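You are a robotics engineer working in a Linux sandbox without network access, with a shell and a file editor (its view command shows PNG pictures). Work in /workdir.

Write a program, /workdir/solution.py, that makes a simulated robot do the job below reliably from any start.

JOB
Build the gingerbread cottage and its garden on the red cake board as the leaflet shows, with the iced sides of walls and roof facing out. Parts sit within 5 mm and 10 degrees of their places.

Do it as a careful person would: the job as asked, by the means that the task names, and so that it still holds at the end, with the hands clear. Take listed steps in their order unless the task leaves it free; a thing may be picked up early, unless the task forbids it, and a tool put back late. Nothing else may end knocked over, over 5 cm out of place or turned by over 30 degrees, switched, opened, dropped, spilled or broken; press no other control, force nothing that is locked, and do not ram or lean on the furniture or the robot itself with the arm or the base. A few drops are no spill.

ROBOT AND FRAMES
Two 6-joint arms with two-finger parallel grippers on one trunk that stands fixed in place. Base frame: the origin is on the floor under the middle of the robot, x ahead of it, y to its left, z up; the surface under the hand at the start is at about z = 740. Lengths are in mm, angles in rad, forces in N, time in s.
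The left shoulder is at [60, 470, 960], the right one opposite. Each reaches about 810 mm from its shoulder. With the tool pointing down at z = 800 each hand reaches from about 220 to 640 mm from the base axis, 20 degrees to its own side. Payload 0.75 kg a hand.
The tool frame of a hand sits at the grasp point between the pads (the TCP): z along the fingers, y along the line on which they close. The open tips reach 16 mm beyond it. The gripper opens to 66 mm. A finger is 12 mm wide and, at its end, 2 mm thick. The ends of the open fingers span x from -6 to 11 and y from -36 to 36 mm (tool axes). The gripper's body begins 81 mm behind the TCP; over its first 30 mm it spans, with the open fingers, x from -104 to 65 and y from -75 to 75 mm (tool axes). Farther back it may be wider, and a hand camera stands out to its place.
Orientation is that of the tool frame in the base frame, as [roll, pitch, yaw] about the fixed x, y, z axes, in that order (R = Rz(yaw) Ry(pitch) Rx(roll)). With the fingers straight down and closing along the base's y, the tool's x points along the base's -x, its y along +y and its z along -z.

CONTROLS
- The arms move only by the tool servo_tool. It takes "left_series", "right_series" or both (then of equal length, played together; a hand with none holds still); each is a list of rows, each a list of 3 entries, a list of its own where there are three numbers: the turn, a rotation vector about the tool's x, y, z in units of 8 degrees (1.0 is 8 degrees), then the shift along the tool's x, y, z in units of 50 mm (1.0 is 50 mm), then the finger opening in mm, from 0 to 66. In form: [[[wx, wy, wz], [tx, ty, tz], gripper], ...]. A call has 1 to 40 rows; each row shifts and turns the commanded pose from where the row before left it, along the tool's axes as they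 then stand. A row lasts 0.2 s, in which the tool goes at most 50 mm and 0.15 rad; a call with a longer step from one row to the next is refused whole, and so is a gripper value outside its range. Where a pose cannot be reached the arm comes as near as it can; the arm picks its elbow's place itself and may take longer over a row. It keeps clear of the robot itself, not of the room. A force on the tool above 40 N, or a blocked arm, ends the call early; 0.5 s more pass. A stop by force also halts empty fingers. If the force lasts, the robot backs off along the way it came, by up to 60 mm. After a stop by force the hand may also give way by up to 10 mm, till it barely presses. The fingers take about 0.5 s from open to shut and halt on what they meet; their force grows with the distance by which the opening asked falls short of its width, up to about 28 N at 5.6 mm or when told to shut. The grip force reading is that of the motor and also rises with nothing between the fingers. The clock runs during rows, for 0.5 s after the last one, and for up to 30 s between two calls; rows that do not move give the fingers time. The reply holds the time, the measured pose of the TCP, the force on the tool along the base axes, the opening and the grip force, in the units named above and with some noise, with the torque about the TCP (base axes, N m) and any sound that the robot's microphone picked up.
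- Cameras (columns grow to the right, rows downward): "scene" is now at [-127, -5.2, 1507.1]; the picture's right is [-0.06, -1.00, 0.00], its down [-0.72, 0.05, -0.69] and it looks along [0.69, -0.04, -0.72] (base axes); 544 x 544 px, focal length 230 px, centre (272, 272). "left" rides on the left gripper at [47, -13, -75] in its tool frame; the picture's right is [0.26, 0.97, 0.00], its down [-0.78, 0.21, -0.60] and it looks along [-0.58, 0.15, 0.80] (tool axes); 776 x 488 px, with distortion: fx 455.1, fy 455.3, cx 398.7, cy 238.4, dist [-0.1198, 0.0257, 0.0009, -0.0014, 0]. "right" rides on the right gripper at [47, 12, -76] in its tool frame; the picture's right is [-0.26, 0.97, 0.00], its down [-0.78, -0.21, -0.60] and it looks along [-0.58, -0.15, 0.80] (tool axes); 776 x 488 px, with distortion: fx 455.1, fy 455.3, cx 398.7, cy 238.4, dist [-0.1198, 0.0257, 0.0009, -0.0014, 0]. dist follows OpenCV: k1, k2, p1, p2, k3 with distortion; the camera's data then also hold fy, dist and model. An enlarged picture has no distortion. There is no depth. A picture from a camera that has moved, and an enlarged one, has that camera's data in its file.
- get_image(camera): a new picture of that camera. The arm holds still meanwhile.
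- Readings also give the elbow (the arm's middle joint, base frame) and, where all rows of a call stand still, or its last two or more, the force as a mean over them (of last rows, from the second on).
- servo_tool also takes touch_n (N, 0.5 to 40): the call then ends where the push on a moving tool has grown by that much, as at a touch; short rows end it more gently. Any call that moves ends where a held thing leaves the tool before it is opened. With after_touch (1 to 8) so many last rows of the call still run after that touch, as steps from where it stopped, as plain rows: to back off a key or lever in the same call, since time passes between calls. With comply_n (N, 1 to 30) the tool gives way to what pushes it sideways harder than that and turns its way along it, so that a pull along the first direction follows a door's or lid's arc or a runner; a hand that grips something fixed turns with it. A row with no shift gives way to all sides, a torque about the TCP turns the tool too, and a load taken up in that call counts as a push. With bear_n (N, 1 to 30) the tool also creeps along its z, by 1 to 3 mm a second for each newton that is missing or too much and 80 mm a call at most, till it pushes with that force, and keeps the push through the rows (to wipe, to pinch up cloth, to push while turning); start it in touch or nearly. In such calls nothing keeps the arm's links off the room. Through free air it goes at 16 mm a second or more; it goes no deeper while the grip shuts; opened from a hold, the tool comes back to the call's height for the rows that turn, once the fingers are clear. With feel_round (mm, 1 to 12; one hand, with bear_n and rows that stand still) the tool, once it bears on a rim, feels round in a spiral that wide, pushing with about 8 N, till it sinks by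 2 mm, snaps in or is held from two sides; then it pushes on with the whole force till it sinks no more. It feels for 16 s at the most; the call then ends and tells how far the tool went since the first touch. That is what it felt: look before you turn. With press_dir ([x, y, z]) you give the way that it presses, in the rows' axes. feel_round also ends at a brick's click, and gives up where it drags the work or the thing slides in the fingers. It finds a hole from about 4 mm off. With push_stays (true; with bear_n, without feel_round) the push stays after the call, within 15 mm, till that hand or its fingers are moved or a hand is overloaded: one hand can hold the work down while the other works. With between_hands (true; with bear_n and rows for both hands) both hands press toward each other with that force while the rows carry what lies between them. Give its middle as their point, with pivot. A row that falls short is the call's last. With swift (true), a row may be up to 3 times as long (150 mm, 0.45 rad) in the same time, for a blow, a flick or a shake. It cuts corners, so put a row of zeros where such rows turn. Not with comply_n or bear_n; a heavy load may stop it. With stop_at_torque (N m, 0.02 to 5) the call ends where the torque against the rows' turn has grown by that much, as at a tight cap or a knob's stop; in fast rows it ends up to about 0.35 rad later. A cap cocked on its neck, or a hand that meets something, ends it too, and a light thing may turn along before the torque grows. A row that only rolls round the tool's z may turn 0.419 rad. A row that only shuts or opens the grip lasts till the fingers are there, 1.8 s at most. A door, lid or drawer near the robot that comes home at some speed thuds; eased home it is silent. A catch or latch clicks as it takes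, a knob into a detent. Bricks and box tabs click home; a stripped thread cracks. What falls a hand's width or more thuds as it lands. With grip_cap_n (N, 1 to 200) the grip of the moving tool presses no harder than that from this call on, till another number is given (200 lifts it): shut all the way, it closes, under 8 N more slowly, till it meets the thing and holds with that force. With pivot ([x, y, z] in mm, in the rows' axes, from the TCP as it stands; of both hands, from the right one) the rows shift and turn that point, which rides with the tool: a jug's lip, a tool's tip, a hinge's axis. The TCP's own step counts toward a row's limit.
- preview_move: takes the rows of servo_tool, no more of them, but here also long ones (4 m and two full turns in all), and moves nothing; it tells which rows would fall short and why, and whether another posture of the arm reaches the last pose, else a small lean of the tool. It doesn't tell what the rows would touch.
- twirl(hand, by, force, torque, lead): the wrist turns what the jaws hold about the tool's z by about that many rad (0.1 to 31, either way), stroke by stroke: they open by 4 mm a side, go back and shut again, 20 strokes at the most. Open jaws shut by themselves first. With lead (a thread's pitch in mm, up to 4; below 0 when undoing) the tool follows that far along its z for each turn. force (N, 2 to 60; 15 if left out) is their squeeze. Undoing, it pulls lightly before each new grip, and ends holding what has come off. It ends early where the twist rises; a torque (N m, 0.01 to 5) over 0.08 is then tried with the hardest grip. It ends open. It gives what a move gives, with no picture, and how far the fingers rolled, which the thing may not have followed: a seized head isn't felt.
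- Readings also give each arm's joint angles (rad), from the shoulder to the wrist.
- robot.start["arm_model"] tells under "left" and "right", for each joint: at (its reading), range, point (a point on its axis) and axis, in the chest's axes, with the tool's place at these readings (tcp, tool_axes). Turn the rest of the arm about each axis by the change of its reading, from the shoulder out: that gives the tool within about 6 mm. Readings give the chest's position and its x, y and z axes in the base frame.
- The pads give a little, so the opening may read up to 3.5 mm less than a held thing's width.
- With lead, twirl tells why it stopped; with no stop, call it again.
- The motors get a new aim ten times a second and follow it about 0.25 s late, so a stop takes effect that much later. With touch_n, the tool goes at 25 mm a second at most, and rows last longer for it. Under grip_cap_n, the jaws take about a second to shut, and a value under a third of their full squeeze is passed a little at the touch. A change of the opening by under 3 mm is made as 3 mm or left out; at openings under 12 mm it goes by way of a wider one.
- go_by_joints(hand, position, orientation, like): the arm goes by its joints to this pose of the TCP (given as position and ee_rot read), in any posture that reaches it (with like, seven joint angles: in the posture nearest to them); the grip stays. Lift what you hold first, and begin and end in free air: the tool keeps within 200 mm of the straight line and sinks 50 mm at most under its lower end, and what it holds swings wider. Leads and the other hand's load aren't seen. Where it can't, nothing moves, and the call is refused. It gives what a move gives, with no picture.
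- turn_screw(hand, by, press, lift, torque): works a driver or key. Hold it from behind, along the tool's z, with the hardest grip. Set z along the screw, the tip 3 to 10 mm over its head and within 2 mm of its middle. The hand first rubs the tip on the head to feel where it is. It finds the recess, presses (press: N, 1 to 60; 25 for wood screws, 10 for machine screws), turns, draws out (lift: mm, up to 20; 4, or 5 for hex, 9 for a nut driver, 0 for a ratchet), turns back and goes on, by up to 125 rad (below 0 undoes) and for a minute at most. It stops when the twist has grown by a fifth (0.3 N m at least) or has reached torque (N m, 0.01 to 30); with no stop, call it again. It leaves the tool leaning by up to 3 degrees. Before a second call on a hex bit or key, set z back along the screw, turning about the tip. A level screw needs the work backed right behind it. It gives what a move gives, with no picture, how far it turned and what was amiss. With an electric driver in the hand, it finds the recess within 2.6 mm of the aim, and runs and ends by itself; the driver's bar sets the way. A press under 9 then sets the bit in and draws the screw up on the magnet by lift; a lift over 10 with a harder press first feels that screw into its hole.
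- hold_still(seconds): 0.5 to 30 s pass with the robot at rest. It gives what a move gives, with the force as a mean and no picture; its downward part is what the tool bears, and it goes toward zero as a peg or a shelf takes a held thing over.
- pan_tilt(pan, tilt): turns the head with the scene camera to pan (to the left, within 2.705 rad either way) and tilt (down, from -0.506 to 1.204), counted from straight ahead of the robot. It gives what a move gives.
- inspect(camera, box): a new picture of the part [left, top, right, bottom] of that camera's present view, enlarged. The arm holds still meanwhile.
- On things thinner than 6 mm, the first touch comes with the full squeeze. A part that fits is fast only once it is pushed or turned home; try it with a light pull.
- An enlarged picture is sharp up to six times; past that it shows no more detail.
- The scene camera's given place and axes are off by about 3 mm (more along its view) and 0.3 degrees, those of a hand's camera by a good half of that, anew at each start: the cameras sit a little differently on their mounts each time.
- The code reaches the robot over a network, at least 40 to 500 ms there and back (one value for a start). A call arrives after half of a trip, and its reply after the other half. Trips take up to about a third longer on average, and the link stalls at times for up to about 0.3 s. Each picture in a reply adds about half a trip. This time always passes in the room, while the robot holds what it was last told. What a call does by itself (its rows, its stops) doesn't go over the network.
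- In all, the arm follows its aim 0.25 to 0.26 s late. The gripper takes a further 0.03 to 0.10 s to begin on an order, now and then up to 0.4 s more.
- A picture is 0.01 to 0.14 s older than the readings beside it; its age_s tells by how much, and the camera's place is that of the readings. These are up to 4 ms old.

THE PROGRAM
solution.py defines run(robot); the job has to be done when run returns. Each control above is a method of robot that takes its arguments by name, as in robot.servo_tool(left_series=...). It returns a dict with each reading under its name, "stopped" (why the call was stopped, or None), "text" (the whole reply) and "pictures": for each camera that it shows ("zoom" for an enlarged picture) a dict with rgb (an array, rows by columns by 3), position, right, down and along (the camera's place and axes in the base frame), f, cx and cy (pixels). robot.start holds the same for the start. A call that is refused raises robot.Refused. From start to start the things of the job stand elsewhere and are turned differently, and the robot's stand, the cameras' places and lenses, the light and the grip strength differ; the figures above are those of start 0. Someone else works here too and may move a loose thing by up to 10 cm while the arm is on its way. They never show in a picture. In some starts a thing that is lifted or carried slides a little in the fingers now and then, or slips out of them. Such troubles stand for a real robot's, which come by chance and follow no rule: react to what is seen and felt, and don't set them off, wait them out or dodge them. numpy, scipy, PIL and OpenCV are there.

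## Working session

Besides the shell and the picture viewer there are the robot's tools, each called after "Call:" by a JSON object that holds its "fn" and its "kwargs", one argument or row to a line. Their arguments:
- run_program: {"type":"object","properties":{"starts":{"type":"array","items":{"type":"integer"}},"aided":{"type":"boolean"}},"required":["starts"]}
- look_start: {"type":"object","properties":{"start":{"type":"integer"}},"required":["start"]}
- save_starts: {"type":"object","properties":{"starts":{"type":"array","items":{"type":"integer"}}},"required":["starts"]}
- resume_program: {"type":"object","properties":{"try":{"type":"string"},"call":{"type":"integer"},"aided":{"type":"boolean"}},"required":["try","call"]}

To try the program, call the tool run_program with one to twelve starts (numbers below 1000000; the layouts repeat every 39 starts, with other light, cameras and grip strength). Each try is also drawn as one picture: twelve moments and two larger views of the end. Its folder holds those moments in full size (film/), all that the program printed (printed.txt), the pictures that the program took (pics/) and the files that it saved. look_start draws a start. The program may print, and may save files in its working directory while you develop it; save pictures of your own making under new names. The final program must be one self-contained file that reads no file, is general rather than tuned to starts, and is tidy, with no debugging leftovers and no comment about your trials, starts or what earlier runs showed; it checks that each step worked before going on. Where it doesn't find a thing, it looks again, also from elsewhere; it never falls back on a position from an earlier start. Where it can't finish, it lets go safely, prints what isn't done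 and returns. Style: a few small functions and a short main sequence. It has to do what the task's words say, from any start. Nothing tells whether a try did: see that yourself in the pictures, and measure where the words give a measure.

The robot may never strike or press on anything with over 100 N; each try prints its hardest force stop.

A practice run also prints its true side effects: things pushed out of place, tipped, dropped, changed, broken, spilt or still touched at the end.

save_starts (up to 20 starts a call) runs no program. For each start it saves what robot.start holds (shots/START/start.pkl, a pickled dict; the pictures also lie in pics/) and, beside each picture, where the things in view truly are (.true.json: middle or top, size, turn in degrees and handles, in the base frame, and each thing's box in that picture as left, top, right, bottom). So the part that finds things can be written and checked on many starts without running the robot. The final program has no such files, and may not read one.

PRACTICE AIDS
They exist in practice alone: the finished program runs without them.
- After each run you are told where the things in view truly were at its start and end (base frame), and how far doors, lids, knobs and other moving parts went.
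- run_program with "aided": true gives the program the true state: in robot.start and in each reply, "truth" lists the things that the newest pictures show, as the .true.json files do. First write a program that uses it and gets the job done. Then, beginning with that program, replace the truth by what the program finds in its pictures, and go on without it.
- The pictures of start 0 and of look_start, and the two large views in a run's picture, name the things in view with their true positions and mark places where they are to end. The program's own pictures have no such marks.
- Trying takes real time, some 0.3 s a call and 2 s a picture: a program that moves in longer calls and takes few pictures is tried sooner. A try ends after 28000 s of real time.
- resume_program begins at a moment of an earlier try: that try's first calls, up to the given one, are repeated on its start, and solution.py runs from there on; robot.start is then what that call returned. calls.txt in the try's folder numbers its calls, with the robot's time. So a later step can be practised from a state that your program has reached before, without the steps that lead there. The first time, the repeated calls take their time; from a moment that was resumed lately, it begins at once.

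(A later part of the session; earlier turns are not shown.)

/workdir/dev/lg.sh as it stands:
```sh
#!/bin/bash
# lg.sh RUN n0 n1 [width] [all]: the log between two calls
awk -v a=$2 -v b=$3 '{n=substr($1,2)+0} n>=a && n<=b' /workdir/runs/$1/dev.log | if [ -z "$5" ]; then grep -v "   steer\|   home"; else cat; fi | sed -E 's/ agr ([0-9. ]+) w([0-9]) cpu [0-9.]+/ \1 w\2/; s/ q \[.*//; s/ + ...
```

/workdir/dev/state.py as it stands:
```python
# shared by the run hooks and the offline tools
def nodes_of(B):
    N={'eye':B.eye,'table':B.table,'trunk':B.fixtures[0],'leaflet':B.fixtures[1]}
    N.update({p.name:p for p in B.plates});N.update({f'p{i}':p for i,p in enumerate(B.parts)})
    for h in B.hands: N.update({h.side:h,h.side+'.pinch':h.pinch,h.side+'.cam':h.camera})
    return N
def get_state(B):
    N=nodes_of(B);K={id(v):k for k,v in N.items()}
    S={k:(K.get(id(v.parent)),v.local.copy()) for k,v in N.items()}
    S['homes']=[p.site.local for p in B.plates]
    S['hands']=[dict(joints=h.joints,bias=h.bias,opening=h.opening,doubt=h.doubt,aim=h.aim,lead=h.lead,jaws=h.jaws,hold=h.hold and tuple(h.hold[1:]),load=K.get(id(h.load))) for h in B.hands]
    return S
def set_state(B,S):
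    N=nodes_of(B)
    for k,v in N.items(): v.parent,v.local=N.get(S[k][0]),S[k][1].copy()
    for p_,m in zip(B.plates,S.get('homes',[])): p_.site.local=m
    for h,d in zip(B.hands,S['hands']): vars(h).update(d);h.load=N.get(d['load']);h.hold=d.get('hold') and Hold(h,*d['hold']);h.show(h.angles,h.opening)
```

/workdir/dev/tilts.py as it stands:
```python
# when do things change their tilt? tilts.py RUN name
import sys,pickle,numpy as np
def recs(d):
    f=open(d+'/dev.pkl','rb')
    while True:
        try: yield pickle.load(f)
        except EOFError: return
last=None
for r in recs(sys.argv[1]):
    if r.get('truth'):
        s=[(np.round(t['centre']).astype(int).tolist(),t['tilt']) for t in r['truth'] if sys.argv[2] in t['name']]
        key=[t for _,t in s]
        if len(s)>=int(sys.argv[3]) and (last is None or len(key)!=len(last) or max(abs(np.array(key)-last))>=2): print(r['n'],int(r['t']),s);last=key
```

```bash
cd /workdir && dev/lg.sh 020_start34 58 260 170 all | grep -v "^[0-9]* fit \(side\|door\|window\|roof\|tree\|fence\)" | head -150
```

```text
58 travel right to [531.6 -662. 970.6] z [1. 1. -10.] left [1.9 8. -0.4 0.6 0.5 0.7]
60 fit board sup 0.66 0.90 0.80 w1 moved [0. 0. 0. 0. 0. 0.] right [-2.5 -1.3 3.2 -1. -0.2 -1.7] 
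60 identify yellow gumdrop True at [604.5 -456.9 763. ] tilt 2 on tray cpu 8.0 est-true [-40.5 -6.9 -25. ] tilt 0 tree cookie
61 travel right to [300. -470. 1010.] z [-0. -0. -10.] left [1.1 -4.3 -0.6 -0.4 -0.5 0.4]
62 fit board sup 0.95 0.88 w1 moved [-0. -0. -0. 0. 0. -0.] 
62 plate board at [581.4 -80.9] off home [-0. -0. -0. 0. 0. -0.]
63 fit lollipop sup 0.75 0.89 w1 moved [0.2 0.2 0.3 -0.7 -0.3 -0.1] est-true [-3.4 3.9 1.4] tilt 98
63 relaxed (1.5,)
63 plan lollipop right cost 1.2 pad [-0. -0. 52.5] w 21 STOPOVER [477.2 -308.3 754.2] [-0.5 0.9 0.2] cpu 27.0
63 pick_up lollipop
65 travel right to [539.3 -219.7 805.3] z [5. -3. -8.] left [-0.8 -1.8 3. -0.4 -0.1 0.1]
67 fit lollipop sup 0.82 0.91 0.86 w1 moved [-1.5 0.5 0.6 0.4 0.8 0.5] right [5.4 9. -3.7 -0.5 -0.7 -1.6] est-true [-4.9 4.4 2.1] tilt 98
68 steer right [11.8 -17.8 -23.8 1.3 1.6 1.9] left [-1. 4. -4.9 0.1 -0.1 -0.1] calls 1
72 home right left [0.3 -0.5 0.2 -1.3 -0.3 -0. ] calls 5
74 fit lollipop sup 0.80 0.90 0.85 w1 moved [-0.6 0.6 0. -0.2 0.7 0.3] right [-0.2 -0.5 -0. -0.4 -0.1 0.1] est-true [-5.6 5. 2.1] tilt 98
75 steer right [3.7 -1.1 -6.1 1.5 1.1 0.3] left [-0.5 -0.5 0.9 0.2 -0.2 -0.3] calls 1
75 home right left [-0.5 -0.5 0.9 0.2 -0.2 -0.3] calls 1
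77 fit lollipop sup 0.81 0.90 0.83 w1 moved [-0.5 0.3 0. 0. 0.2 0.5] right [-0.1 -0.1 -0.1 0. 0. 0. ] est-true [-6. 5.3 2.1] tilt 98
80 home right left [0.2 -0.5 0.3 0.5 0.5 -0. ] calls 3
82 fit lollipop sup 0.80 0.90 0.83 w1 moved [0. 0. 0.1 0. -0.1 0.1] right [0.1 -0.1 0.3 -0. -0.1 0. ] est-true [-6. 5.4 2.2] tilt 98
83 steer right [5.9 -3. -10.2 -0.5 -0.4 0.1] left [1.3 5. 6.7 0.1 -0.8 0.6] calls 1
84 home right left [3.5 4.6 6.7 -0.3 -1.6 0.4] calls 2
86 fit lollipop sup 0.79 0.88 0.81 w1 moved [1.7 1.6 -0.3 0.4 1.3 0.3] right [-0.7 -0. 0. 0.1 0.1 -0.1] est-true [-6.3 4.9 1.9] tilt 96
87 steer right [-0.7 -3.2 -6.3 0.7 2.7 0. ] left [1.5 3.3 6.3 0. -0.7 0.3] calls 1
88 home right left [2.1 3.4 6.4 -0.3 -0.9 0.1] calls 2
90 fit lollipop sup 0.79 0.87 0.80 w1 moved [0.7 0.1 0.2 -0.9 0.1 -0.6] right [0. 0.1 0.2 -0.1 -0.1 0. ] est-true [-5.6 5. 2.2] tilt 96
91 steer right [-1.2 -3.1 -6.4 -0.5 1.1 -0.7] left [1.3 3.1 6.5 0.1 -0.4 0.1] calls 1
92 home right left [1.6 2.7 6.7 -0.5 -0.9 -0. ] calls 2
93 !! ['stopped in row 2 (right hand): the force on the tool passed its limit at 40 N (the readings are from after the stop); the commanded pose is now the measured one']
95 steer right [-33.5 12.1 39.8 0. -2.1 -1. ] left [-0.3 2.9 -2.3 -0.4 0.2 0.7] calls 1
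95 SETBACK pick_up stopped in row 2 (right hand): the force on the tool passed its limit at 40 N (the readings are from after the stop); the commanded pose is now the mea
95 SETBACK stopped in row 2 (right hand): the force on the tool passed its limit at 40 N (the readings are from after the stop); the commanded pose is now the measured on
96 fit lollipop sup 0.00 0.91 w1 moved [0. 0. 0. -0. -0. -0.] est-true [-19.6 4. 2.2] tilt 96
97 travel right to [300. -470. 1010.] z [-0. -0. -10.] left [-1.5 -0.7 -1.5 0.2 -0.6 -0.6]
98 fit board sup 0.95 0.82 w1 moved [-0.3 0.1 -0. -0. 0. 0.1] 
98 plate board at [582. -79.2] off home [0.6 1.6 -0. -0. 0. 0.2]
99 fit rack sup 0.75 0.93 w1 moved [0. -0.2 -0. -0. -0. -0.2] 
99 plate rack at [572.3 198.2] off home [-0.2 0.1 0. -0. -0. 0. ]
100 fit tray sup 0.84 0.87 w1 moved [0.1 0. 0. 0. -0.1 0.1] 
100 plate tray at [571.3 -370.7] off home [0.2 0.3 0. 0. -0.1 0.1]
101 fit lollipop sup 0.78 0.89 w1 moved [4.5 4.5 9.2 1.7 5. 0.1] est-true [-15.1 8.5 11.3] tilt 96
101 plan lollipop right cost 0.6 pad [0. 0. 52.5] w 21 cpu 4.1
101 pick_up lollipop
102 travel right to [529.8 -223.8 810.6] z [7. -2. -7.] left [0.9 0. 4.3 -0.5 -0.5 0.1]
104 fit lollipop sup 0.67 0.87 0.85 w1 moved [0.8 0.1 -4.9 -2.2 -4. -0.5] right [0.1 0.9 -0.6 -0.2 0.1 -0.1] est-true [-14.3 8.6 6.4] tilt 96
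105 steer right [22.5 -4.7 -34. -1.5 -3.6 -0.5] left [-1.6 3.1 -4.4 0.2 0.4 0.4] calls 1
109 home right left [0.9 2.6 -0.7 -0.2 -0.8 0.3] calls 5
111 fit lollipop sup 0.69 0.89 0.83 w1 moved [1.9 -0.9 -3. -1. -1.5 -0. ] right [-1.2 -1.5 -0.9 -0.4 0.2 0.1] est-true [-12.4 7.7 3.4] tilt 96
112 steer right [8.1 -3.2 -7.4 -0.5 -0.9 -0.4] left [-1.1 0.9 -0.5 0.1 0.2 0.1] calls 1
116 home right left [0.5 -0.3 0.4 0.2 -0.2 -0. ] calls 5
118 fit lollipop sup 0.72 0.89 0.81 w1 moved [1.3 -0.6 -0.8 -0.1 -0. 0. ] right [-0.1 -0.2 0.1 -0. 0. 0.2] est-true [-11.1 7.2 2.6] tilt 96
120 home right left [-0.2 0.5 0.5 0.6 0.5 1.1] calls 2
122 fit lollipop sup 0.71 0.90 0.77 w1 moved [0.7 -0.5 -0.4 0. 0.3 0.3] right [-0.1 -0.1 0.1 0. -0. -0. ] est-true [-10.4 6.7 2.2] tilt 96
123 steer right [10.4 -3.2 -7.9 -0.6 -0.2 -0.8] left [0.8 -2.4 -1. 0.3 0.2 -0.2] calls 1
127 home right left [0.8 -1.5 0.2 -0.1 -0.1 -0.1] calls 5
129 fit lollipop sup 0.71 0.90 0.73 w1 moved [0.8 -0.5 -0.4 -0.4 -0.7 0.3] right [-0.5 -0.7 -0.3 -0.2 0.1 0.1] est-true [-9.7 6.2 1.8] tilt 96
133 home right left [1. -1.6 0.1 0.5 1. 0.1] calls 4
135 fit lollipop sup 0.73 0.91 0.75 w1 moved [0.6 -0.5 0. 0. -0.4 -0. ] right [-0. -0.1 0. -0.2 -0.1 0.1] est-true [-9.1 5.7 1.9] tilt 96
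136 shut right 18.8
137 !! ['stopped in row 5 (right hand): the held thing left the tool; the commanded pose is now the measured one']
137 SETBACK pick_up stopped in row 5 (right hand): the held thing left the tool; the commanded pose is now the measured one
137 SETBACK stopped in row 5 (right hand): the held thing left the tool; the commanded pose is now the measured one
138 steer right [0. 0. 30. -0. -0. -0.] left [-0.1 -0.4 -2.6 -0.4 0.1 0.3] calls 1
139 fit lollipop sup 0.00 0.73 w1 moved [0. 0. 0. 0. 0. 0.] est-true [-34.1 2.5 11.3] tilt 95
140 travel right to [300. -470. 1010.] z [-0. -0. -10.] left [0.6 2.4 2.6 0.7 -1.1 0.1]
141 fit board sup 0.95 0.81 w1 moved [0.5 -0. -0. -0. 0. 0. ] 
141 plate board at [582. -79.] off home [0.6 1.8 -0. -0. 0. 0.2]
142 fit rack sup 0.69 0.92 w1 moved [0. -0. 0. -0. -0. -0.] 
142 plate rack at [572.3 198.2] off home [-0.2 0.1 0. -0. -0. 0. ]
143 fit tray sup 0.84 0.86 w1 moved [0.4 0.2 0. 0. -0. 0. ] 
143 plate tray at [571.3 -370.7] off home [0.2 0.3 0. 0. -0.1 0.1]
144 fit lollipop sup 0.79 0.91 w2 moved [8.7 8.5 10.3 0.7 -0.6 -3.2] est-true [-25.5 11. 21.6] tilt 95
144 plan lollipop right cost 0.5 pad [-0. -0. 52.5] w 21 cpu 4.0
144 pick_up lollipop
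146 travel right to [547.9 -197.5 822.7] z [6. -4. -7.] left [-0.7 -3.1 -0. -0.8 -0.1 0. ]
148 fit lollipop sup 0.60 0.86 0.87 w2 moved [8.4 1.8 -11.5 -2.2 -5.3 -1.3] right [2.3 2.6 0.8 1.2 -0.3 -0.2] est-true [-17.1 12.8 10. ] tilt 95
149 steer right [25. -9.1 -39.6 -2.6 -4.9 -1.1] left [-0. 1. -4.3 -0. 0.2 -0. ] calls 1
150 home right left [0.3 -0.4 0. -1.4 -0.6 -0.1] calls 2
152 fit lollipop sup 0.69 0.80 0.80 w1 moved [2.3 -2. -3.8 -1. -3.4 -3.9] right [0. -0.5 0.1 0. 0.1 -0.4] est-true [-14.8 10.7 6.2] tilt 95
153 steer right [17.1 -9.3 -19.1 0.3 -2.9 -3.4] left [3.6 2.6 4.3 0.2 -0.9 0.3] calls 1
155 home right left [1.3 1.3 4.8 0.4 0.1 -0.5] calls 3
157 fit lollipop sup 0.72 0.84 0.73 w1 moved [2. -0.5 -3.1 1. 1.4 -1. ] right [-1.4 0.6 -0.9 -0.2 -0.3 -0.1] est-true [-12.8 10.2 3.2] tilt 95
158 steer right [2.5 -2.2 -6.2 0.8 1.6 -0.3] left [3.4 0.9 5.9 0.2 -1. 0.1] calls 1
159 home right left [1.8 2.2 5.5 1.1 0.3 -0.3] calls 2
161 fit lollipop sup 0.74 0.77 0.68 w1 moved [1.8 -0.9 0.7 -0.3 0.3 0.6] right [0.9 -0.9 1.1 0.3 0.1 -0.1] est-true [-10.9 9.4 3.9] tilt 95
162 steer right [-1.1 -2.2 -6. -1.7 -0.1 1. ] left [3.7 -0.2 6.1 0.1 -0.9 0.1] calls 1
163 home right left [1.4 2.5 6.1 1.5 0.4 -0.5] calls 2
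164 shut right 0.0
166 steer right [-48.9 25.1 55.2 1.1 5.4 7.3] left [-13.2 1.7 -32.9 -0.7 3.1 0.6] calls 1
166 SETBACK pick_up the fingers missed the lollipop
166 SETBACK the fingers missed the lollipop
167 fit lollipop sup 0.27 0.72 w1 moved [-1.2 -1.7 -0.7 0. -0.1 0.3] est-true [-16.2 13.6 2.1] tilt 98
168 travel right to [300. -470. 1010.] z [-0. -0. -10.] left [0.3 1.9 0.8 0.6 -1.3 -0.1]
169 fit board sup 0.96 0.84 w1 moved [5.7 6.8 -0. 0. 0. 1. ] 
169 plate board at [587.8 -72.4] off home [6.5 8.5 -0. -0. 0.1 1. ]
170 fit rack sup 0.74 0.93 w1 moved [0. 0. 0. 0. 0. 0.] 
170 plate rack at [572.3 198.2] off home [-0.2 0.1 0. -0. -0. 0. ]
171 fit tray sup 0.86 0.87 w1 moved [0.3 0.2 0. 0. -0. 0.1] 
171 plate tray at [571.3 -370.7] off home [0.2 0.3 0. 0. -0.1 0.1]
172 fit lollipop sup 0.70 0.88 w2 moved [2.2 -4.9 6.8 6.4 5. -19.5] est-true [-13.9 8.7 8.9] tilt 98
172 plan lollipop right cost 0.5 pad [0. 0. 52.5] w 21 cpu 3.4
172 pick_up lollipop
173 travel right to [568.7 -196.3 808.8] z [6. -5. -7.] left [1.1 -4.6 2.4 -1. -0. -0.6]
175 fit lollipop sup 0.73 0.83 0.85 w1 moved [4. 2.1 -4.2 -4.5 -2.8 -5.3] right [0.7 0.9 0.6 0. 0.1 0.5] est-true [-9.9 10.8 4.7] tilt 98
176 steer right [24. -4.7 -33. -3.5 -2.9 -5.2] left [-2. 3.3 -5.6 -0. 0.1 0.6] calls 1
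177 home right left [0.2 0.1 -0.2 -1.4 -1. 0.1] calls 2
179 fit lollipop sup 0.68 0.79 0.79 w1 moved [0.6 -0.5 -2.8 -0.5 -1.1 -2.2] right [-0.1 -2.2 -1.4 -0.2 0. -0.3] est-true [-9.3 10.3 1.9] tilt 98
180 steer right [14.4 -10.3 -14.5 1.2 -0.2 -1.9] left [-1.1 0.5 3. -0.3 0.1 0.2] calls 1
181 home right left [1.4 0.7 3.1 0.3 -0.1 0. ] calls 2
183 fit lollipop sup 0.75 0.80 0.81 w1 moved [1.2 -0.4 -0.9 0.5 -0.1 0.2] right [-1. 0.5 0.7 0. 0. 0. ] est-true [-8.1 9.9 1.1] tilt 98
184 home right left [-0.2 1.5 3.8 1. 0.6 -0.4] calls 1
186 fit lollipop sup 0.73 0.76 0.83 w1 moved [0.7 -0.3 0. 0.1 -0.1 0.3] right [-0.1 0.6 0.3 0. -0. 0.1] est-true [-7.4 9.6 1.1] tilt 98
187 home right left [-0.2 3. 4.3 0.2 0.1 0.9] calls 1
188 shut right 0.0
190 steer right [-43.5 17. 46.4 2.8 4.6 5.5] left [-2.2 -3.6 -12. -0. 1. -0.9] calls 1
190 SETBACK pick_up the fingers missed the lollipop
190 SETBACK the fingers missed the lollipop
191 fit lollipop sup 0.00 0.84 w1 moved [0. 0. 0. -0. 0. 0.] est-true [-19.4 15.6 1.1] tilt 100
192 travel right to [300. -470. 1010.] z [-0. -0. -10.] left [-0.4 2.3 1.1 0.9 -1.3 0.1]
193 fit board sup 0.95 0.83 w1 moved [0.5 0.3 -0. -0. -0. 0.1] 
193 plate board at [589.6 -71.1] off home [8.2 9.8 -0. -0. 0.1 1.4]
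194 fit rack sup 0.73 0.92 w1 moved [0. -0. -0. -0. 0. -0.] 
194 plate rack at [572.3 198.2] off home [-0.1 0.1 0. -0. -0. 0. ]
195 fit tray sup 0.83 0.85 w1 moved [0.3 0.1 0. 0. -0. 0.1] 
195 plate tray at [571.3 -370.7] off home [0.2 0.3 0. 0.1 -0.1 0.1]
196 fit lollipop sup 0.33 0.81 w4 moved [-10.1 -9.3 15.9 -0.6 14.2 18.4] est-true [-29.5 6.2 17. ] tilt 100
196 plan lollipop right cost 0.5 pad [0. 0. 52.5] w 21 cpu 3.7
196 pick_up lollipop
197 travel right to [564.1 -211.5 821.7] z [6. -4. -7.] left [0.3 -2.7 1.8 -1.1 -0. -0.1]
199 fit lollipop sup 0.48 0.90 0.78 w1 moved [3.9 4.9 -5.8 -5.3 -2.9 -5. ] right [1.3 1. 0.3 0.1 -0.2 0.3] est-true [-25.6 11.1 11.2] tilt 100
200 steer right [22.5 -1.2 -35.9 -4.2 -2.8 -5.1] left [-1.3 1.6 -7.1 0.1 0.1 0.2] calls 1
202 home right left [0.1 -0.1 0.3 -0.6 -0.1 -0.8] calls 3
204 fit lollipop sup 0.59 0.77 0.81 w3 moved [9.5 -0.3 -6.6 -12.6 7.8 5.3] right [-0.7 -1.4 -1.2 -0.3 0.1 -0.1] est-true [-16.1 10.8 4.6] tilt 100
205 steer right [21.8 -10.3 -21.6 -11.6 8. 6.1] left [-0.3 2.7 2.2 0.1 -0.2 0. ] calls 1
206 home right left [-0.2 2.6 2.2 0.2 0.2 0.1] calls 2
208 fit lollipop sup 0.70 0.72 0.74 w1 moved [1.7 0.6 -2.3 -0.7 0.7 0.3] right [-1.1 0.5 1. 0.6 -0. -0.3] est-true [-14.4 11.4 2.3] tilt 100
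209 steer right [2.9 -2.5 -5.4 -1.4 0.6 0.5] left [-1.2 2.4 5.4 0.9 -0.8 -0.3] calls 1
210 home right left [-0.4 2.7 5. 1.2 0.5 -0.1] calls 2
212 fit lollipop sup 0.66 0.75 0.72 w1 moved [0.4 -0.3 -0.1 -0.4 0.6 0.4] right [0.1 -0.5 0.2 -0. -0. 0. ] est-true [-14.1 11.1 2.3] tilt 100
213 home right left [0.7 2.4 5.7 0.5 -0.5 1.1] calls 1
214 shut right 0.0
216 steer right [-49.6 14.5 58. 16.4 -4.4 -1.7] left [-0.7 -8.4 -15.7 -1.2 1.8 0.3] calls 1
216 SETBACK pick_up the fingers missed the lollipop
216 SETBACK the fingers missed the lollipop
217 fit lollipop sup 0.00 0.88 w1 moved [0. 0. 0. -0. -0. 0.] est-true [-25.1 9.1 2.3] tilt 98
218 travel right to [300. -470. 1010.] z [-0. -0. -10.] left [-1. 1.7 1.3 0.7 -0.8 0.4]
219 fit board sup 0.95 0.83 w1 moved [-2.9 1.3 0. 0. -0. 1.7] 
219 plate board at [588.1 -71.6] off home [6.7 9.3 -0. -0. 0. 3.9]
220 fit rack sup 0.70 0.92 w1 moved [-0. -0. 0. -0. -0. 0.] 
220 plate rack at [572.3 198.2] off home [-0.1 0.1 0. -0.1 -0. 0. ]
```

```bash
cd /workdir && dev/lg.sh 020_start21 455 560 190 all | head -75
```

```text
455 fit roof panel sup 0.91 0.86 w1 moved [0.5 0. -0.6 0.1 -0.2 0.1] est-true [-1.8 2.7 -1.1] tilt 50
455 ===== 6 roof panel 74s [-1.8 -1.8 -1.3 0.4 -0.3 0.8]
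456 fit chimney sup 0.00 0.70 w1 moved [-0.7 -0.5 -0. -0. -0. 0.4] est-true [2.3 2. -7.3] tilt 0
457 travel left to [300. 470. 1010.] z [-0. -0. -10.] left [-0.7 -4.6 -4. -1. 0.1 -0.1]
458 travel right to [300. -470. 1010.] z [-0. -0. -10.] left [-0.1 1.1 -3.2 0.9 -0. 0.6]
459 fit board sup 0.94 0.89 w1 moved [-0. 0.1 -0. 0. 0. -0. ] 
459 plate board at [432.1 67.6] off home [-0. -0. -0. -0. 0. -0.1]
460 fit rack sup 0.89 0.87 w1 moved [-0. -0. -0. 0.1 0.1 -0.1] 
460 plate rack at [426.6 352.2] off home [-0.2 0.6 -0. 0.1 0.2 0.2]
461 fit tray sup 0.86 0.93 w1 moved [-0. 0. 0. 0. -0. 0.] 
461 plate tray at [423. -222.2] off home [-0.1 0. 0. 0. -0.1 0. ]
462 fit chimney sup 0.45 0.68 w1 moved [0.2 -0.4 -0.3 -0.4 0.4 -0.5] est-true [2.6 1.6 -7.4] tilt 0
462 plan chimney left cost 0.2 pad [0. 0. 25.] w 25 cpu 1.2
462 pick_up chimney
464 travel left to [363.8 418.5 826.1] z [3. 4. -9.] left [6.9 -1.3 6.3 -0.2 -1.1 0.4]
466 fit chimney sup 0.48 0.71 0.79 w2 moved [-8.4 -1.6 -5.4 0.5 -2.4 5.2] left [0.3 2.8 2.2 -0.6 -1.1 0.7] est-true [-5.8 0. -12.8] tilt 0
467 steer left [-7.2 10.3 -42.9 1.2 -0.1 4.1] left [2.5 -2.5 3.1 0.2 -0.6 -1. ] calls 1
468 home left left [2.5 -2.5 2.8 0.2 -0.5 -0.4] calls 2
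470 fit chimney sup 0.48 0.73 0.76 w1 moved [0.1 -0.5 -1.9 -3.7 0.5 -2.2] left [0.2 0.5 -0.9 -0.5 0.1 -0.6] est-true [-6.8 -0.5 -13.7] tilt 5
471 !! ['stopped in row 7 (left hand): the force on the tool passed its limit at 42 N (the readings are from after the stop); the commanded pose is now the measured one']
472 !! ['stopped in row 4 (left hand): the held thing left the tool; the commanded pose is now the measured one']
472 SETBACK pick_up stopped in row 4 (left hand): the held thing left the tool; the commanded pose is now the measured one
472 SETBACK stopped in row 4 (left hand): the held thing left the tool; the commanded pose is now the measured one
473 fit chimney sup 0.00 0.72 w1 moved [-0.3 -0.4 -0. -0. 0. -0. ] est-true [-7.1 1.1 -12.7] tilt 2
474 travel left to [300. 470. 1010.] z [-0. -0. -10.] left [-1.2 -0.7 -4.8 -0. 0.6 -0.9]
475 fit board sup 0.95 0.88 w1 moved [-0. -0. -0. 0. 0. 0.] 
475 plate board at [432.1 67.6] off home [-0. -0. -0. -0. 0. -0.]
476 fit rack sup 0.89 0.85 w1 moved [0.3 0.8 0. 0.1 0. -0.1] 
476 plate rack at [426.7 352.8] off home [-0.1 1.2 -0. 0.2 0.2 0.3]
477 fit tray sup 0.85 0.93 w1 moved [0. 0. 0. -0. -0. -0.] 
477 plate tray at [423.1 -222.2] off home [-0.1 0. 0. 0. -0.1 0. ]
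478 fit chimney sup 0.44 0.69 w3 moved [11. 0.3 3.7 1.9 3.9 1.2] est-true [4.4 2.3 -8.8] tilt 2
478 plan chimney left cost 0.3 pad [0. -0. 25.] w 25 cpu 1.1
478 pick_up chimney
479 travel left to [371.2 422.5 826.6] z [2. 4. -9.] left [6.1 0.1 5.4 -0.5 -1.4 0.7]
481 fit chimney sup 0.38 0.72 0.75 w1 moved [-4.7 2.6 2.6 5.3 -2.7 -3.5] left [-1.7 1.9 0.4 -0.7 0.2 -0.2] est-true [-0.4 4.9 -6.2] tilt 2
482 steer left [-5.5 12.3 -33.6 6.6 -1.5 -3.8] left [-1.6 -0.1 -1. 0.4 0. 0.3] calls 1
484 home left left [-0.3 0.6 -0.6 0.9 -0.1 -0.2] calls 3
486 fit chimney sup 0.57 0.75 0.76 w1 moved [-0.4 0.2 2.8 4.3 2.2 1.2] left [0.9 -0.6 -0.1 -0.7 -0.4 0.2] est-true [-0.7 5.1 -3.4] tilt 2
487 steer left [5.4 10.1 -14.7 4.1 2.6 1.2] left [1.3 0.7 1.6 -0.1 -0.3 -0.4] calls 1
489 home left left [-0.2 0.2 0.8 -0.5 -0.2 0.3] calls 3
491 fit chimney sup 0.57 0.76 0.72 w1 moved [-0.8 -1.4 1.5 2.5 2.7 0.2] left [-0.8 -0.7 -0.8 -0. 0.2 -0.2] est-true [-2.5 3.7 -2. ] tilt 2
493 home left left [-0.1 -0.1 0.3 -2. -2. -1.9] calls 2
495 fit chimney sup 0.64 0.75 0.74 w1 moved [-0.9 -1.7 0.7 0. 0.6 1. ] left [0.1 0.4 -0.2 0.1 -0.1 0.1] est-true [-3.4 2. -1.3] tilt 2
499 home left left [0.1 -0.3 -0.1 -1.6 -2.8 -2.8] calls 4
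500 shut left 30.0
502 steer left [2.3 -20.4 46.5 -11.1 -1.4 4.8] left [-0.8 0.6 -1.6 0.3 0.3 0.3] calls 1
502 SETBACK pick_up the fingers missed the chimney
502 SETBACK the fingers missed the chimney
503 fit chimney sup 0.36 0.73 w3 moved [-4.1 8. -0.6 -9. -1.6 3.2] est-true [-8.5 10. -1.9] tilt 2
503 plan chimney left cost 0.2 pad [0. 0. 25.] w 25 cpu 1.3
503 pick_up chimney
504 travel left to [371.4 506.6 818.2] z [0. -7. -7.] left [-1.4 -3.8 -0.9 -0.5 0.1 -0.1]
506 fit chimney sup 0.54 0.72 0.73 w1 moved [1.7 -8.8 5.6 10.6 3.6 1.1] left [-2.7 -0.3 0.9 -1. 0. -1.9] est-true [-6.8 1.2 3.6] tilt 2
507 steer left [8.2 -33.9 -12.8 12.1 3.3 3. ] left [2. 0.9 1.5 -0. -0.4 0.1] calls 1
508 home left left [-0.1 0.1 0.4 0.5 0.2 -0.4] calls 2
510 fit chimney sup 0.44 0.76 0.75 w1 moved [-0.3 0.1 -0.3 -0.7 0.3 -1.2] left [0.6 -1.4 0.2 -0. -0.1 -0.1] est-true [-7.1 1.3 3.4] tilt 2
511 steer left [-0.8 -11. -19.1 -1.2 0.1 -0.8] left [0.1 -0.1 -0.6 0. 0. -0.2] calls 1
511 home left left [0. -0.1 -0.6 0. 0. -0.2] calls 1
513 fit chimney sup 0.43 0.68 0.74 w1 moved [-0.3 0.5 -0.2 1.3 -0.7 -2. ] left [0. -0.4 -1.1 -0. 0. -0.1] est-true [-6.3 1.9 3.2] tilt 2
514 shut left 28.7
516 steer left [-5.7 47.3 32.3 -10.5 -3.6 0.5] left [1.1 1. -0.1 -0.1 -0. 0.2] calls 1
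516 SETBACK pick_up the fingers missed the chimney
516 SETBACK the fingers missed the chimney
517 fit chimney sup 0.45 0.62 w1 moved [-1.9 0.3 -0.1 -0.3 -1.1 0.7] est-true [-6.2 1.2 3.1] tilt 2
517 plan chimney left cost 0.0 pad [0. 0. 20.] w 31 cpu 1.3
517 pick_up chimney
519 travel left to [405. 447.6 832.3] z [-4. -0. -9.] left [-0.4 2.6 -0.8 0.5 -0.5 0.3]
521 fit chimney sup 0.33 0.73 0.67 w1 moved [0.1 0.2 -0.3 0. 0.1 0.3] left [-2.3 -2.7 0.5 -0.2 0.6 1.2] est-true [-6.1 1.3 2.7] tilt 2
522 steer left [2.3 2.7 -0.5 0.2 -0.6 -1.2] left [-1.4 0.2 -0.1 0. 0.6 -0.2] calls 1
522 SETBACK pick_up the chimney is not where it was thought to be
522 SETBACK the chimney is not where it was thought to be
523 fit chimney sup 0.47 0.73 w1 moved [0. -0.1 0. -0.2 -0.1 -0.1] est-true [-6.1 1.2 2.7] tilt 2
523 plan chimney left cost 0.0 pad [0. 0. 20.] w 31 cpu 1.4
523 pick_up chimney
```

```bash
cd /workdir && grep -h '!!' runs/020_start*/dev.log | grep -v "stopped in row" | cut -c1-200 | head; dev/lg.sh 020_start21 0 30 170 | grep -i chimney; python dev/tilts.py runs/020_start21 chimney 1 | head -30; cat runs/020_start21/printed.txt | tail -3; sed -n 470,475p runs/020_start21/calls.txt | cut -c1-250
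```

```text
[1930 3408s] !! ["left hand out of reach, approached as far as the arm can: row 7 (row 7: the arm would meet the robot's body; short by 6.0 mm and 0.0 rad)"]
[1146 1577s] !! ["right hand out of reach, approached as far as the arm can: row 6 (row 6: the arm would meet the robot's body; short by 8.0 mm and 0.0 rad)"]
22 fit chimney sup 0.53 0.88 w2 moved [-16.1 4.7 -7. -17.3 -9.2 -7.9] est-true [2.6 2.4 -7.4] tilt 0
4 7 [([379, 446, 771], 0)]
470 757 [([380, 447, 770], 5)]
473 762 [([380, 445, 769], 2)]
582 913 [([382, 451, 770], 7)]
601 941 [([381, 450, 770], 5)]
622 969 [([380, 449, 816], 3)]
627 983 [([475, 59, 909], 11)]
641 998 [([481, 61, 893], 8)]
652 1012 [([483, 66, 899], 2)]
669 1033 [([487, 63, 881], 4)]
695 1064 [([484, 58, 892], 7)]
709 1078 [([483, 62, 890], 5)]
717 1089 [([483, 66, 915], 2)]
736 1118 [([485, 64, 883], 5)]
798 1213 [([486, 179, 769], 178)]
837 1305 [([351, 69, 847], 100)]
871 1371 [([482, 48, 907], 8)]
879 1379 [([482, 55, 901], 13)]
895 1397 [([482, 61, 880], 10)]
899 1404 [([480, 63, 876], 4)]
904 1410 [([480, 64, 875], 2)]
Setback: the fingers missed the chimney.
Stopped: the chimney could not be set in its place.
Not in place: chimney, tree, tree, tree, lollipop, lollipop, fence, fence, purple gumdrop, purple gumdrop, yellow gumdrop, yellow gumdrop.
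470 758.2 s inspect
471 760.8 s servo_tool
472 762.6 s servo_tool
473 762.8 s inspect
474 768.2 s servo_tool
475 768.4 s inspect
```

```bash
cd /workdir && cat dev/rec.py | head -40; python dev/rec.py 020_start21 post 4 0.55 462 466 470 486 495 | tail -3
```

```text
# offline access to a run's records
import sys;sys.path.insert(0,'/workdir/dev')
from lib import *
use(globals(),'abcdefgh');exec(open('/workdir/dev/state.py').read())
np.set_printoptions(precision=1,suppress=True,linewidth=220)
def folder(run): return sorted(glob.glob(f"/workdir/runs/{run}*"))[0]
def records(run):
    out=[];f=open(folder(run)+'/dev.pkl','rb')
    while True:
        try: out.append(pickle.load(f))
        except Exception: return out
class Run:
    Refused=KeyError
    def __init__(s,run):
        s.dir=folder(run);s.start=pickle.load(open(s.dir+'/start.pkl','rb'));s.B=Bench(s);s.N=nodes_of(s.B);s.recs=records(run);s.fits=[r for r in s.recs if r['kind']=='fit']
        s.pic=dict(zip([int(l.split()[0]) for l in open(s.dir+'/calls.txt') if 'inspect' in l],sorted((f[:-4] for f in glob.glob(s.dir+'/pics/*_zoom.png')),key=lambda f:int(f.split('/')[-1].split('_')[0]))))
    def fit(s,n): return [r for r in s.fits if r['n']>=n][0]
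    def views(s,r): return [View(s.N[c],load(s.pic[n])) for c,n in r['views']]
    def refit(s,r):
        set_state(s.B,r['pre']);V=s.views(r);return V,careful_fit(V,s.B.bodies(),{s.N[k]:v for k,v in r['sought'].items()},s.N[r['subject']],{s.N[k]:v for k,v in r['steady'].items()})
def dev(a,b):
    d=inv(a)@b;return np.r_[b[:3,3]-a[:3,3],np.degrees(a[:3,:3]@rotation_vector(d))]
if __name__=='__main__':
    # rec.py RUN pre|post|raw|refit cols scale n...
    R=Run(sys.argv[1]);ims=[];labs=[];sc=float(sys.argv[4])
    for a in sys.argv[5:]:
        n,_,sel=a.partition(':');r=R.fit(int(n))
        if sys.argv[2]=='refit': V,f=R.refit(r);print(n,f.support(R.N[r['subject']]),[round(f.agreement(v),2) for v in V])
        else: set_state(R.B,r['pre' if sys.argv[2]=='pre' else 'post']);V=R.views(r)
        for i,(v,(c,k)) in enumerate(zip(V,r['views'])):
            if sel and str(i) not in sel: continue
            im=v.rgb[...,::-1].copy() if sys.argv[2]=='raw' else overlay(v,R.B.bodies())
            ims.append(cv2.resize(im,None,fx=sc,fy=sc,interpolation=cv2.INTER_AREA));labs.append(f'{k} {c}')
    montage(ims,int(sys.argv[3]),'/workdir/tmp/a.png',labs)
```

View /workdir/tmp/a.png

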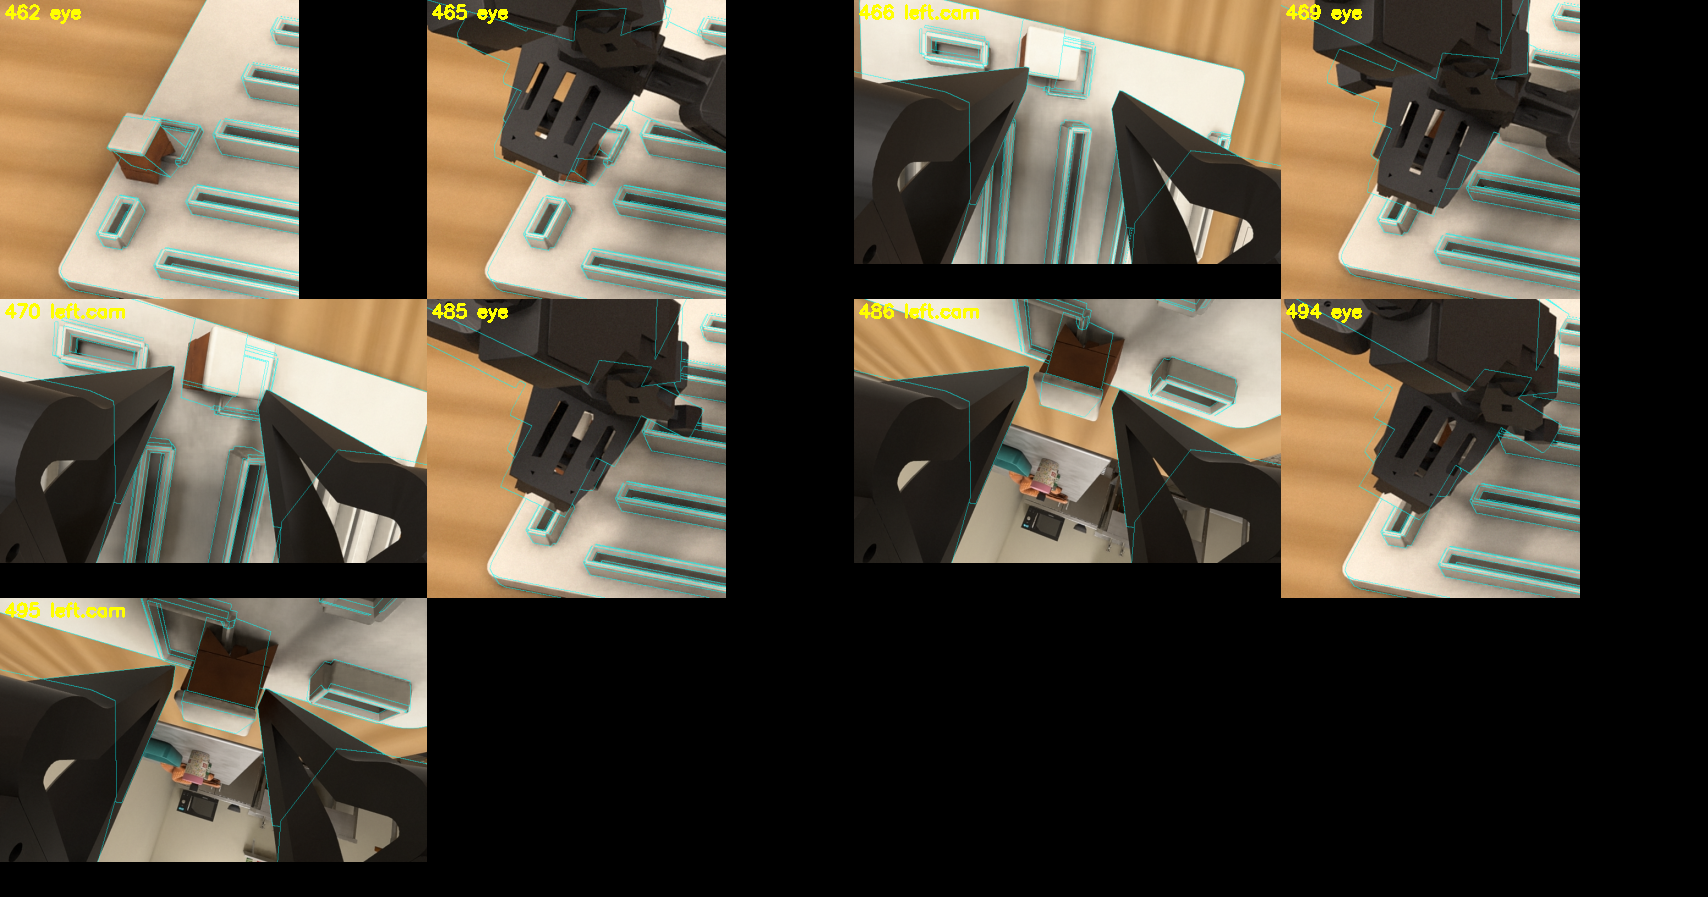

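```bash
cd /workdir && dev/lg.sh 020_start26 1137 1215 170 all | grep -v "plate\|fit board\|fit rack\|fit tray" | head -60; echo; dev/lg.sh 020_start29 100 135 170 all | grep -v "plate\|fit board\|fit rack\|fit tray" | head -30; python dev/rec.py 020_start26 post 4 0.55 1151 1157 1180 1200 | tail -3
```

```text
1137 travel left to [300. 470. 1010.] z [-0. -0. -10.] left [5.8 -1.5 4.8 -1.1 -0.9 0.3]
1137 pick_up purple gumdrop
1138 travel right to [409.3 -351.2 815.8] z [3. -4. -8.] left [0.7 -2. 0.3 0. -0.5 -0.7]
1140 fit purple gumdrop sup 0.92 0.70 0.91 w1 moved [-0.2 -0.3 -1.6 -0.1 0.1 1.6] right [-1.6 0.3 -0.3 -0. 0.2 -0.1] est-true [-1.2 0.9 -2.2] tilt 92
1141 steer right [11. -12.7 -29.6 -0.1 0.4 2.5] left [-0.6 1.1 -0.8 -0.1 0.1 0.3] calls 1
1145 home right left [1.4 0.9 0. -0.1 -0.4 0.3] calls 5
1147 fit purple gumdrop sup 0.93 0.66 0.90 w1 moved [-0.3 0. -1.2 -0.2 -0.2 1.6] right [-0.3 -0.6 -0.2 -0.3 0.1 -0.2] est-true [-1.6 0.9 -3.3] tilt 92
1148 steer right [5.8 -9.4 -19.6 0.3 0.2 1.4] left [-0. 1. 3.3 -0.3 -0.3 -0.3] calls 1
1149 home right left [0.2 1. 2.8 0.5 0.3 -0. ] calls 2
1151 fit purple gumdrop sup 0.93 0.65 0.82 w1 moved [0.1 0.5 0.5 0.2 -0.2 0.1] right [-0. -0.5 0.2 0.1 0. -0.4] est-true [-1.5 1.5 -2.8] tilt 92
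1155 home right left [1.2 0.1 2.3 0.5 0.1 -0.5] calls 4
1157 fit purple gumdrop sup 0.93 0.66 0.81 w1 moved [0.3 -0.2 -0.3 0.1 -0.4 0.3] right [-0. 0.1 0. -0. 0.1 0.1] est-true [-1.2 1.3 -3.1] tilt 92
1159 !! ['stopped in row 2 (right hand): the force on the tool passed its limit at 40 N (the readings are from after the stop); the commanded pose is now the measured one
1160 steer right [-17.4 21. 46.5 0. -0.4 -4.1] left [-0.8 -1.2 -2.2 0.3 0.2 -0. ] calls 1
1160 SETBACK pick_up stopped in row 2 (right hand): the force on the tool passed its limit at 40 N (the readings are from after the stop); the commanded pose is now the m
1160 SETBACK stopped in row 2 (right hand): the force on the tool passed its limit at 40 N (the readings are from after the stop); the commanded pose is now the measured 
1161 fit purple gumdrop sup 0.00 0.65 w1 moved [-0.4 -0.4 -0. 0. -0. -0. ] est-true [-1.6 0.9 -3.1] tilt 92
1162 travel right to [300. -470. 1010.] z [-0. -0. -10.] left [-2.6 0.5 -3.4 0.4 0.9 1. ]
1166 fit purple gumdrop sup 0.86 0.76 w1 moved [-0.2 -0.9 1.5 1.7 1.6 -0. ] est-true [-0.5 0.4 -1.6] tilt 92
1166 plan purple gumdrop right cost 1.1 pad [0. 0. 11.5] w 17.5 cpu 2.2
1166 pick_up purple gumdrop
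1167 travel right to [408.9 -355.2 816. ] z [3. -4. -9.] left [3.8 2.6 5.8 0.6 -1.4 -1.1]
1169 fit purple gumdrop sup 0.79 0.69 0.91 w1 moved [-0.7 0.5 1.1 0.8 0.9 0.1] right [1.2 0.5 0.7 0.3 -0.3 0.5] est-true [-1.2 1. -0.5] tilt 92
1170 steer right [5.8 -15. -33.6 -0.1 2.6 0.7] left [1.3 3.2 -0.5 0.2 0.1 0.9] calls 1
1171 home right left [0.1 -0.2 0.2 -0.5 0.2 -0.1] calls 2
1173 fit purple gumdrop sup 0.93 0.69 0.87 w1 moved [0.4 0.1 -2.6 -0.7 -0.9 0. ] right [0.2 -0.5 -0.3 -0.2 -0. -0.1] est-true [-0.9 1.1 -3.1] tilt 92
1174 steer right [7. -7.1 -22. -0.1 -1.1 0.3] left [-0.8 0.7 3. -0.2 -0.1 -0.1] calls 1
1178 home right left [0.7 1. 2.2 0.9 0.2 0.3] calls 5
1180 fit purple gumdrop sup 0.93 0.65 0.80 w1 moved [0.1 0. -0.3 -0.4 -1.1 -0. ] right [-0.5 -0.7 0. -0. 0.2 -0.3] est-true [-0.8 2.1 -3.4] tilt 92
1182 !! ['stopped in row 2 (right hand): the force on the tool passed its limit at 40 N (the readings are from after the stop); the commanded pose is now the measured one
1183 steer right [-14.8 22. 52.4 0. -1.4 -1.2] left [0.6 -1.1 -1.8 -0.1 0.1 0.2] calls 1
1183 SETBACK pick_up stopped in row 2 (right hand): the force on the tool passed its limit at 40 N (the readings are from after the stop); the commanded pose is now the m
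1183 SETBACK stopped in row 2 (right hand): the force on the tool passed its limit at 40 N (the readings are from after the stop); the commanded pose is now the measured 
1184 fit purple gumdrop sup 0.38 0.66 w4 moved [0.4 -1. 2.4 0.6 0.8 0.2] est-true [-0.3 1.1 -1. ] tilt 92
1184 plan purple gumdrop right cost 1.0 pad [0. 0. 11.5] w 17.5 cpu 2.3
1184 pick_up purple gumdrop
1186 fit purple gumdrop sup 0.77 0.70 0.90 w1 moved [-0.4 0.7 -0.5 0.1 0.1 0. ] right [1.1 1.6 0.8 0.3 -0.3 0.4] est-true [-0.8 1.8 -1.5] tilt 92
1187 steer right [5.1 -15. -33.2 -0.5 1.4 0.8] left [-1.3 -0.2 0.7 0.1 0. -0.4] calls 1
1189 home right left [0.2 0.1 -0.1 0.4 0.1 0.3] calls 3
1191 fit purple gumdrop sup 0.93 0.66 0.86 w1 moved [0.1 0.4 -1.8 -0.3 -0.5 -0.1] right [-0.7 -1.1 -1. -0.3 0.1 -0.2] est-true [-0.7 2.2 -3.3] tilt 92
1192 steer right [8. -6.5 -20. -0.4 -0.8 -0.2] left [1.8 2.3 2.7 0.3 -0.7 -0.3] calls 1
1193 home right left [2.2 2.1 3. -0.3 -0.5 0.5] calls 2
1195 fit purple gumdrop sup 0.93 0.69 0.80 w1 moved [-0.2 -0.1 -0.2 -0.2 -0.6 0. ] right [-0.4 -0.4 -0.4 -0.1 0.1 -0.2] est-true [-0.8 2.2 -3.5] tilt 92
1196 home right left [2. 1.7 2.9 -0.6 0.1 0.1] calls 1
1198 fit purple gumdrop sup 0.93 0.67 0.81 w1 moved [-0.2 0. 0.2 0.1 -0.2 0.1] right [-0.4 0.1 0.1 -0.1 0. -0. ] est-true [-1.1 2.2 -3.4] tilt 92
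1199 home right left [1.6 1.8 2.6 0.2 0.6 -0.7] calls 1
1200 shut right 16.5
1201 steer right [0. 0. 45. -0. 0. 0.] left [-7.4 -8.9 -11.9 -1.2 1.8 -1.4] calls 1
1203 fit purple gumdrop sup 0.84 0.64 0.87 w1 moved [1.6 0.4 -3. -1.6 1.6 5.8] right [1.2 0.5 1.1 -0.1 -0.3 0.2] right.pinch [-1.8 -0.2 3.8 0.6 0. -6. ] est-true [-0.7 2.
1203 plan purple gumdrop right cost 0.5 pad [-4.1 -1.1 11.9] w 17.5 cpu 0.0
1203 ease_in purple gumdrop right site
1204 travel right to [367.6 42.4 808.1] z [8. 3. -5.] left [-1.7 -5.1 -4. -1. -0.1 0.1]
1205 travel left to [498.8 159.3 1014.1] z [1. -8. -6.] left [-4.2 -0.7 -3.7 0.8 0.5 -0.9]
1208 fit purple gumdrop sup 0.70 0.90 0.73 0.73 w1 moved [-1.7 -1.5 -4.8 0.7 -1.6 -1.6] left [1.2 1.6 5.1 0.5 0.3 0.6] right [3.1 -0.2 -5. -1. 0.4 -0.6] right.pinch [2.3 
1209 steer right [3.4 6.3 -9. 0.3 1.7 0. ] left [2.6 0.9 1.2 -0.1 -0.2 -0.2] calls 1
1211 home right left [-0.2 0.4 -3. -0.2 1.2 -0.3] calls 3
1214 fit purple gumdrop sup 0.60 0.89 0.72 0.69 w1 moved [0.1 -0.2 0.4 -0.5 -1.7 0.3] left [0.2 0.1 0. 0. -0.1 -0.1] right [-0. -0.2 0.3 0.1 0. -0.2] right.pinch [-0.1 0.
1214 misfit h 14.9 max 15.0 aside 0.1
1215 home right left [0.1 -0.2 1. -0.3 -0.5 -0.3] calls 1

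100 fit purple gumdrop sup 0.77 0.81 w1 moved [0.1 -0. 0. 1.1 0.6 0.4] est-true [4.4 -3.6 -0.7] tilt 92
100 plan purple gumdrop right cost 1.2 pad [0. 0. 11.5] w 17.5 cpu 4.0
101 travel left to [300. 470. 1010.] z [-0. -0. -10.] left [-1.7 -4.3 -3.9 -1.8 -0.3 -1. ]
101 pick_up purple gumdrop
102 travel right to [392.8 -389.3 814.3] z [4. -4. -8.] left [4.8 -1.8 4. 0.6 -0.9 -0.4]
104 fit purple gumdrop sup 0.73 0.75 0.82 w1 moved [0.4 0.6 -0.5 0.2 0.3 0. ] right [-2.7 -7.4 -3.5 -0.4 0.8 0.6] est-true [4.8 -3.1 -1.3] tilt 92
105 steer right [11.1 -3.5 -28.4 0. 0.4 -0.2] left [-2.8 2.5 -1.4 -0.2 0.5 0.2] calls 1
106 home right left [0. 0.4 -0.2 -0.5 0.1 0.6] calls 2
108 fit purple gumdrop sup 0.71 0.63 0.82 w1 moved [0.5 -0.3 -1.1 0.3 0.2 -0.1] right [0.4 0.5 1.3 -0.1 -0. -0.1] est-true [5.3 -3.4 -2.3] tilt 92
109 steer right [8.6 -9.9 -20.4 0.9 0.2 -0.7] left [-1.1 0.2 2.3 0.1 -0.3 -0.1] calls 1
113 home right left [0.8 -0.1 1.8 1. -0.1 0.4] calls 5
115 fit purple gumdrop sup 0.74 0.63 0.78 w1 moved [0.4 0. -0.2 0.6 0.4 -0.1] right [-0.3 0.8 0.8 0.1 0.1 0. ] est-true [5.7 -3.3 -2.6] tilt 92
116 !! ['stopped in row 2 (right hand): the force on the tool passed its limit at 40 N (the readings are from after the stop); the commanded pose is now the measured one'
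117 steer right [-18.6 18.9 47.6 -1. -1.2 -0.9] left [0.1 -1.5 -2.3 -0.1 0.1 -0.4] calls 1
117 SETBACK pick_up stopped in row 2 (right hand): the force on the tool passed its limit at 40 N (the readings are from after the stop); the commanded pose is now the me
117 SETBACK stopped in row 2 (right hand): the force on the tool passed its limit at 40 N (the readings are from after the stop); the commanded pose is now the measured o
118 fit purple gumdrop sup 0.00 0.70 w1 moved [-0.2 0.1 -0. -0. -0. 0. ] est-true [5.5 -3.2 -2.6] tilt 92
119 travel right to [300. -470. 1010.] z [-0. -0. -10.] left [-3.7 2.7 -3.4 0.5 0.4 1.1]
123 fit purple gumdrop sup 0.81 0.79 w1 moved [-0.6 -0.8 0.9 1.2 0.6 0.7] est-true [5.3 -4.3 -1.8] tilt 92
123 plan purple gumdrop right cost 2.3 pad [0. -0. 11.5] w 17.5 cpu 3.5
123 pick_up purple gumdrop
125 travel right to [411.8 -382.6 814.9] z [1. -5. -9.] left [2.7 -1.8 2.4 0.1 -0.6 -1.1]
127 fit purple gumdrop sup 0.69 0.73 0.85 w1 moved [-1.2 0.7 1.5 0.9 0.3 -0.4] right [0.1 -0.7 -0.8 -0.6 -0.3 0.2] est-true [4.1 -3.6 -0.2] tilt 92
128 steer right [-0.2 -14.1 -27.9 1.4 1.1 0.5] left [0.4 2.9 -1.7 0. 0.2 0.8] calls 1
129 home right left [0.1 -0.6 0. -1. -0.1 0.1] calls 2
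131 fit purple gumdrop sup 0.80 0.75 0.92 w1 moved [0.2 -0.3 -1.9 -0.5 -0.2 -0.7] right [0.3 -0. 0.7 -0.2 -0.1 -0.1] est-true [4.3 -3.9 -2.1] tilt 92
132 steer right [0.7 -3.6 -9.4 0.7 0.1 -0.7] left [-1.5 0. -0.3 -0.1 0.3 -0.1] calls 1
134 home right left [0.5 -0.4 -0.4 -0.1 -0.2 0. ] calls 3
```

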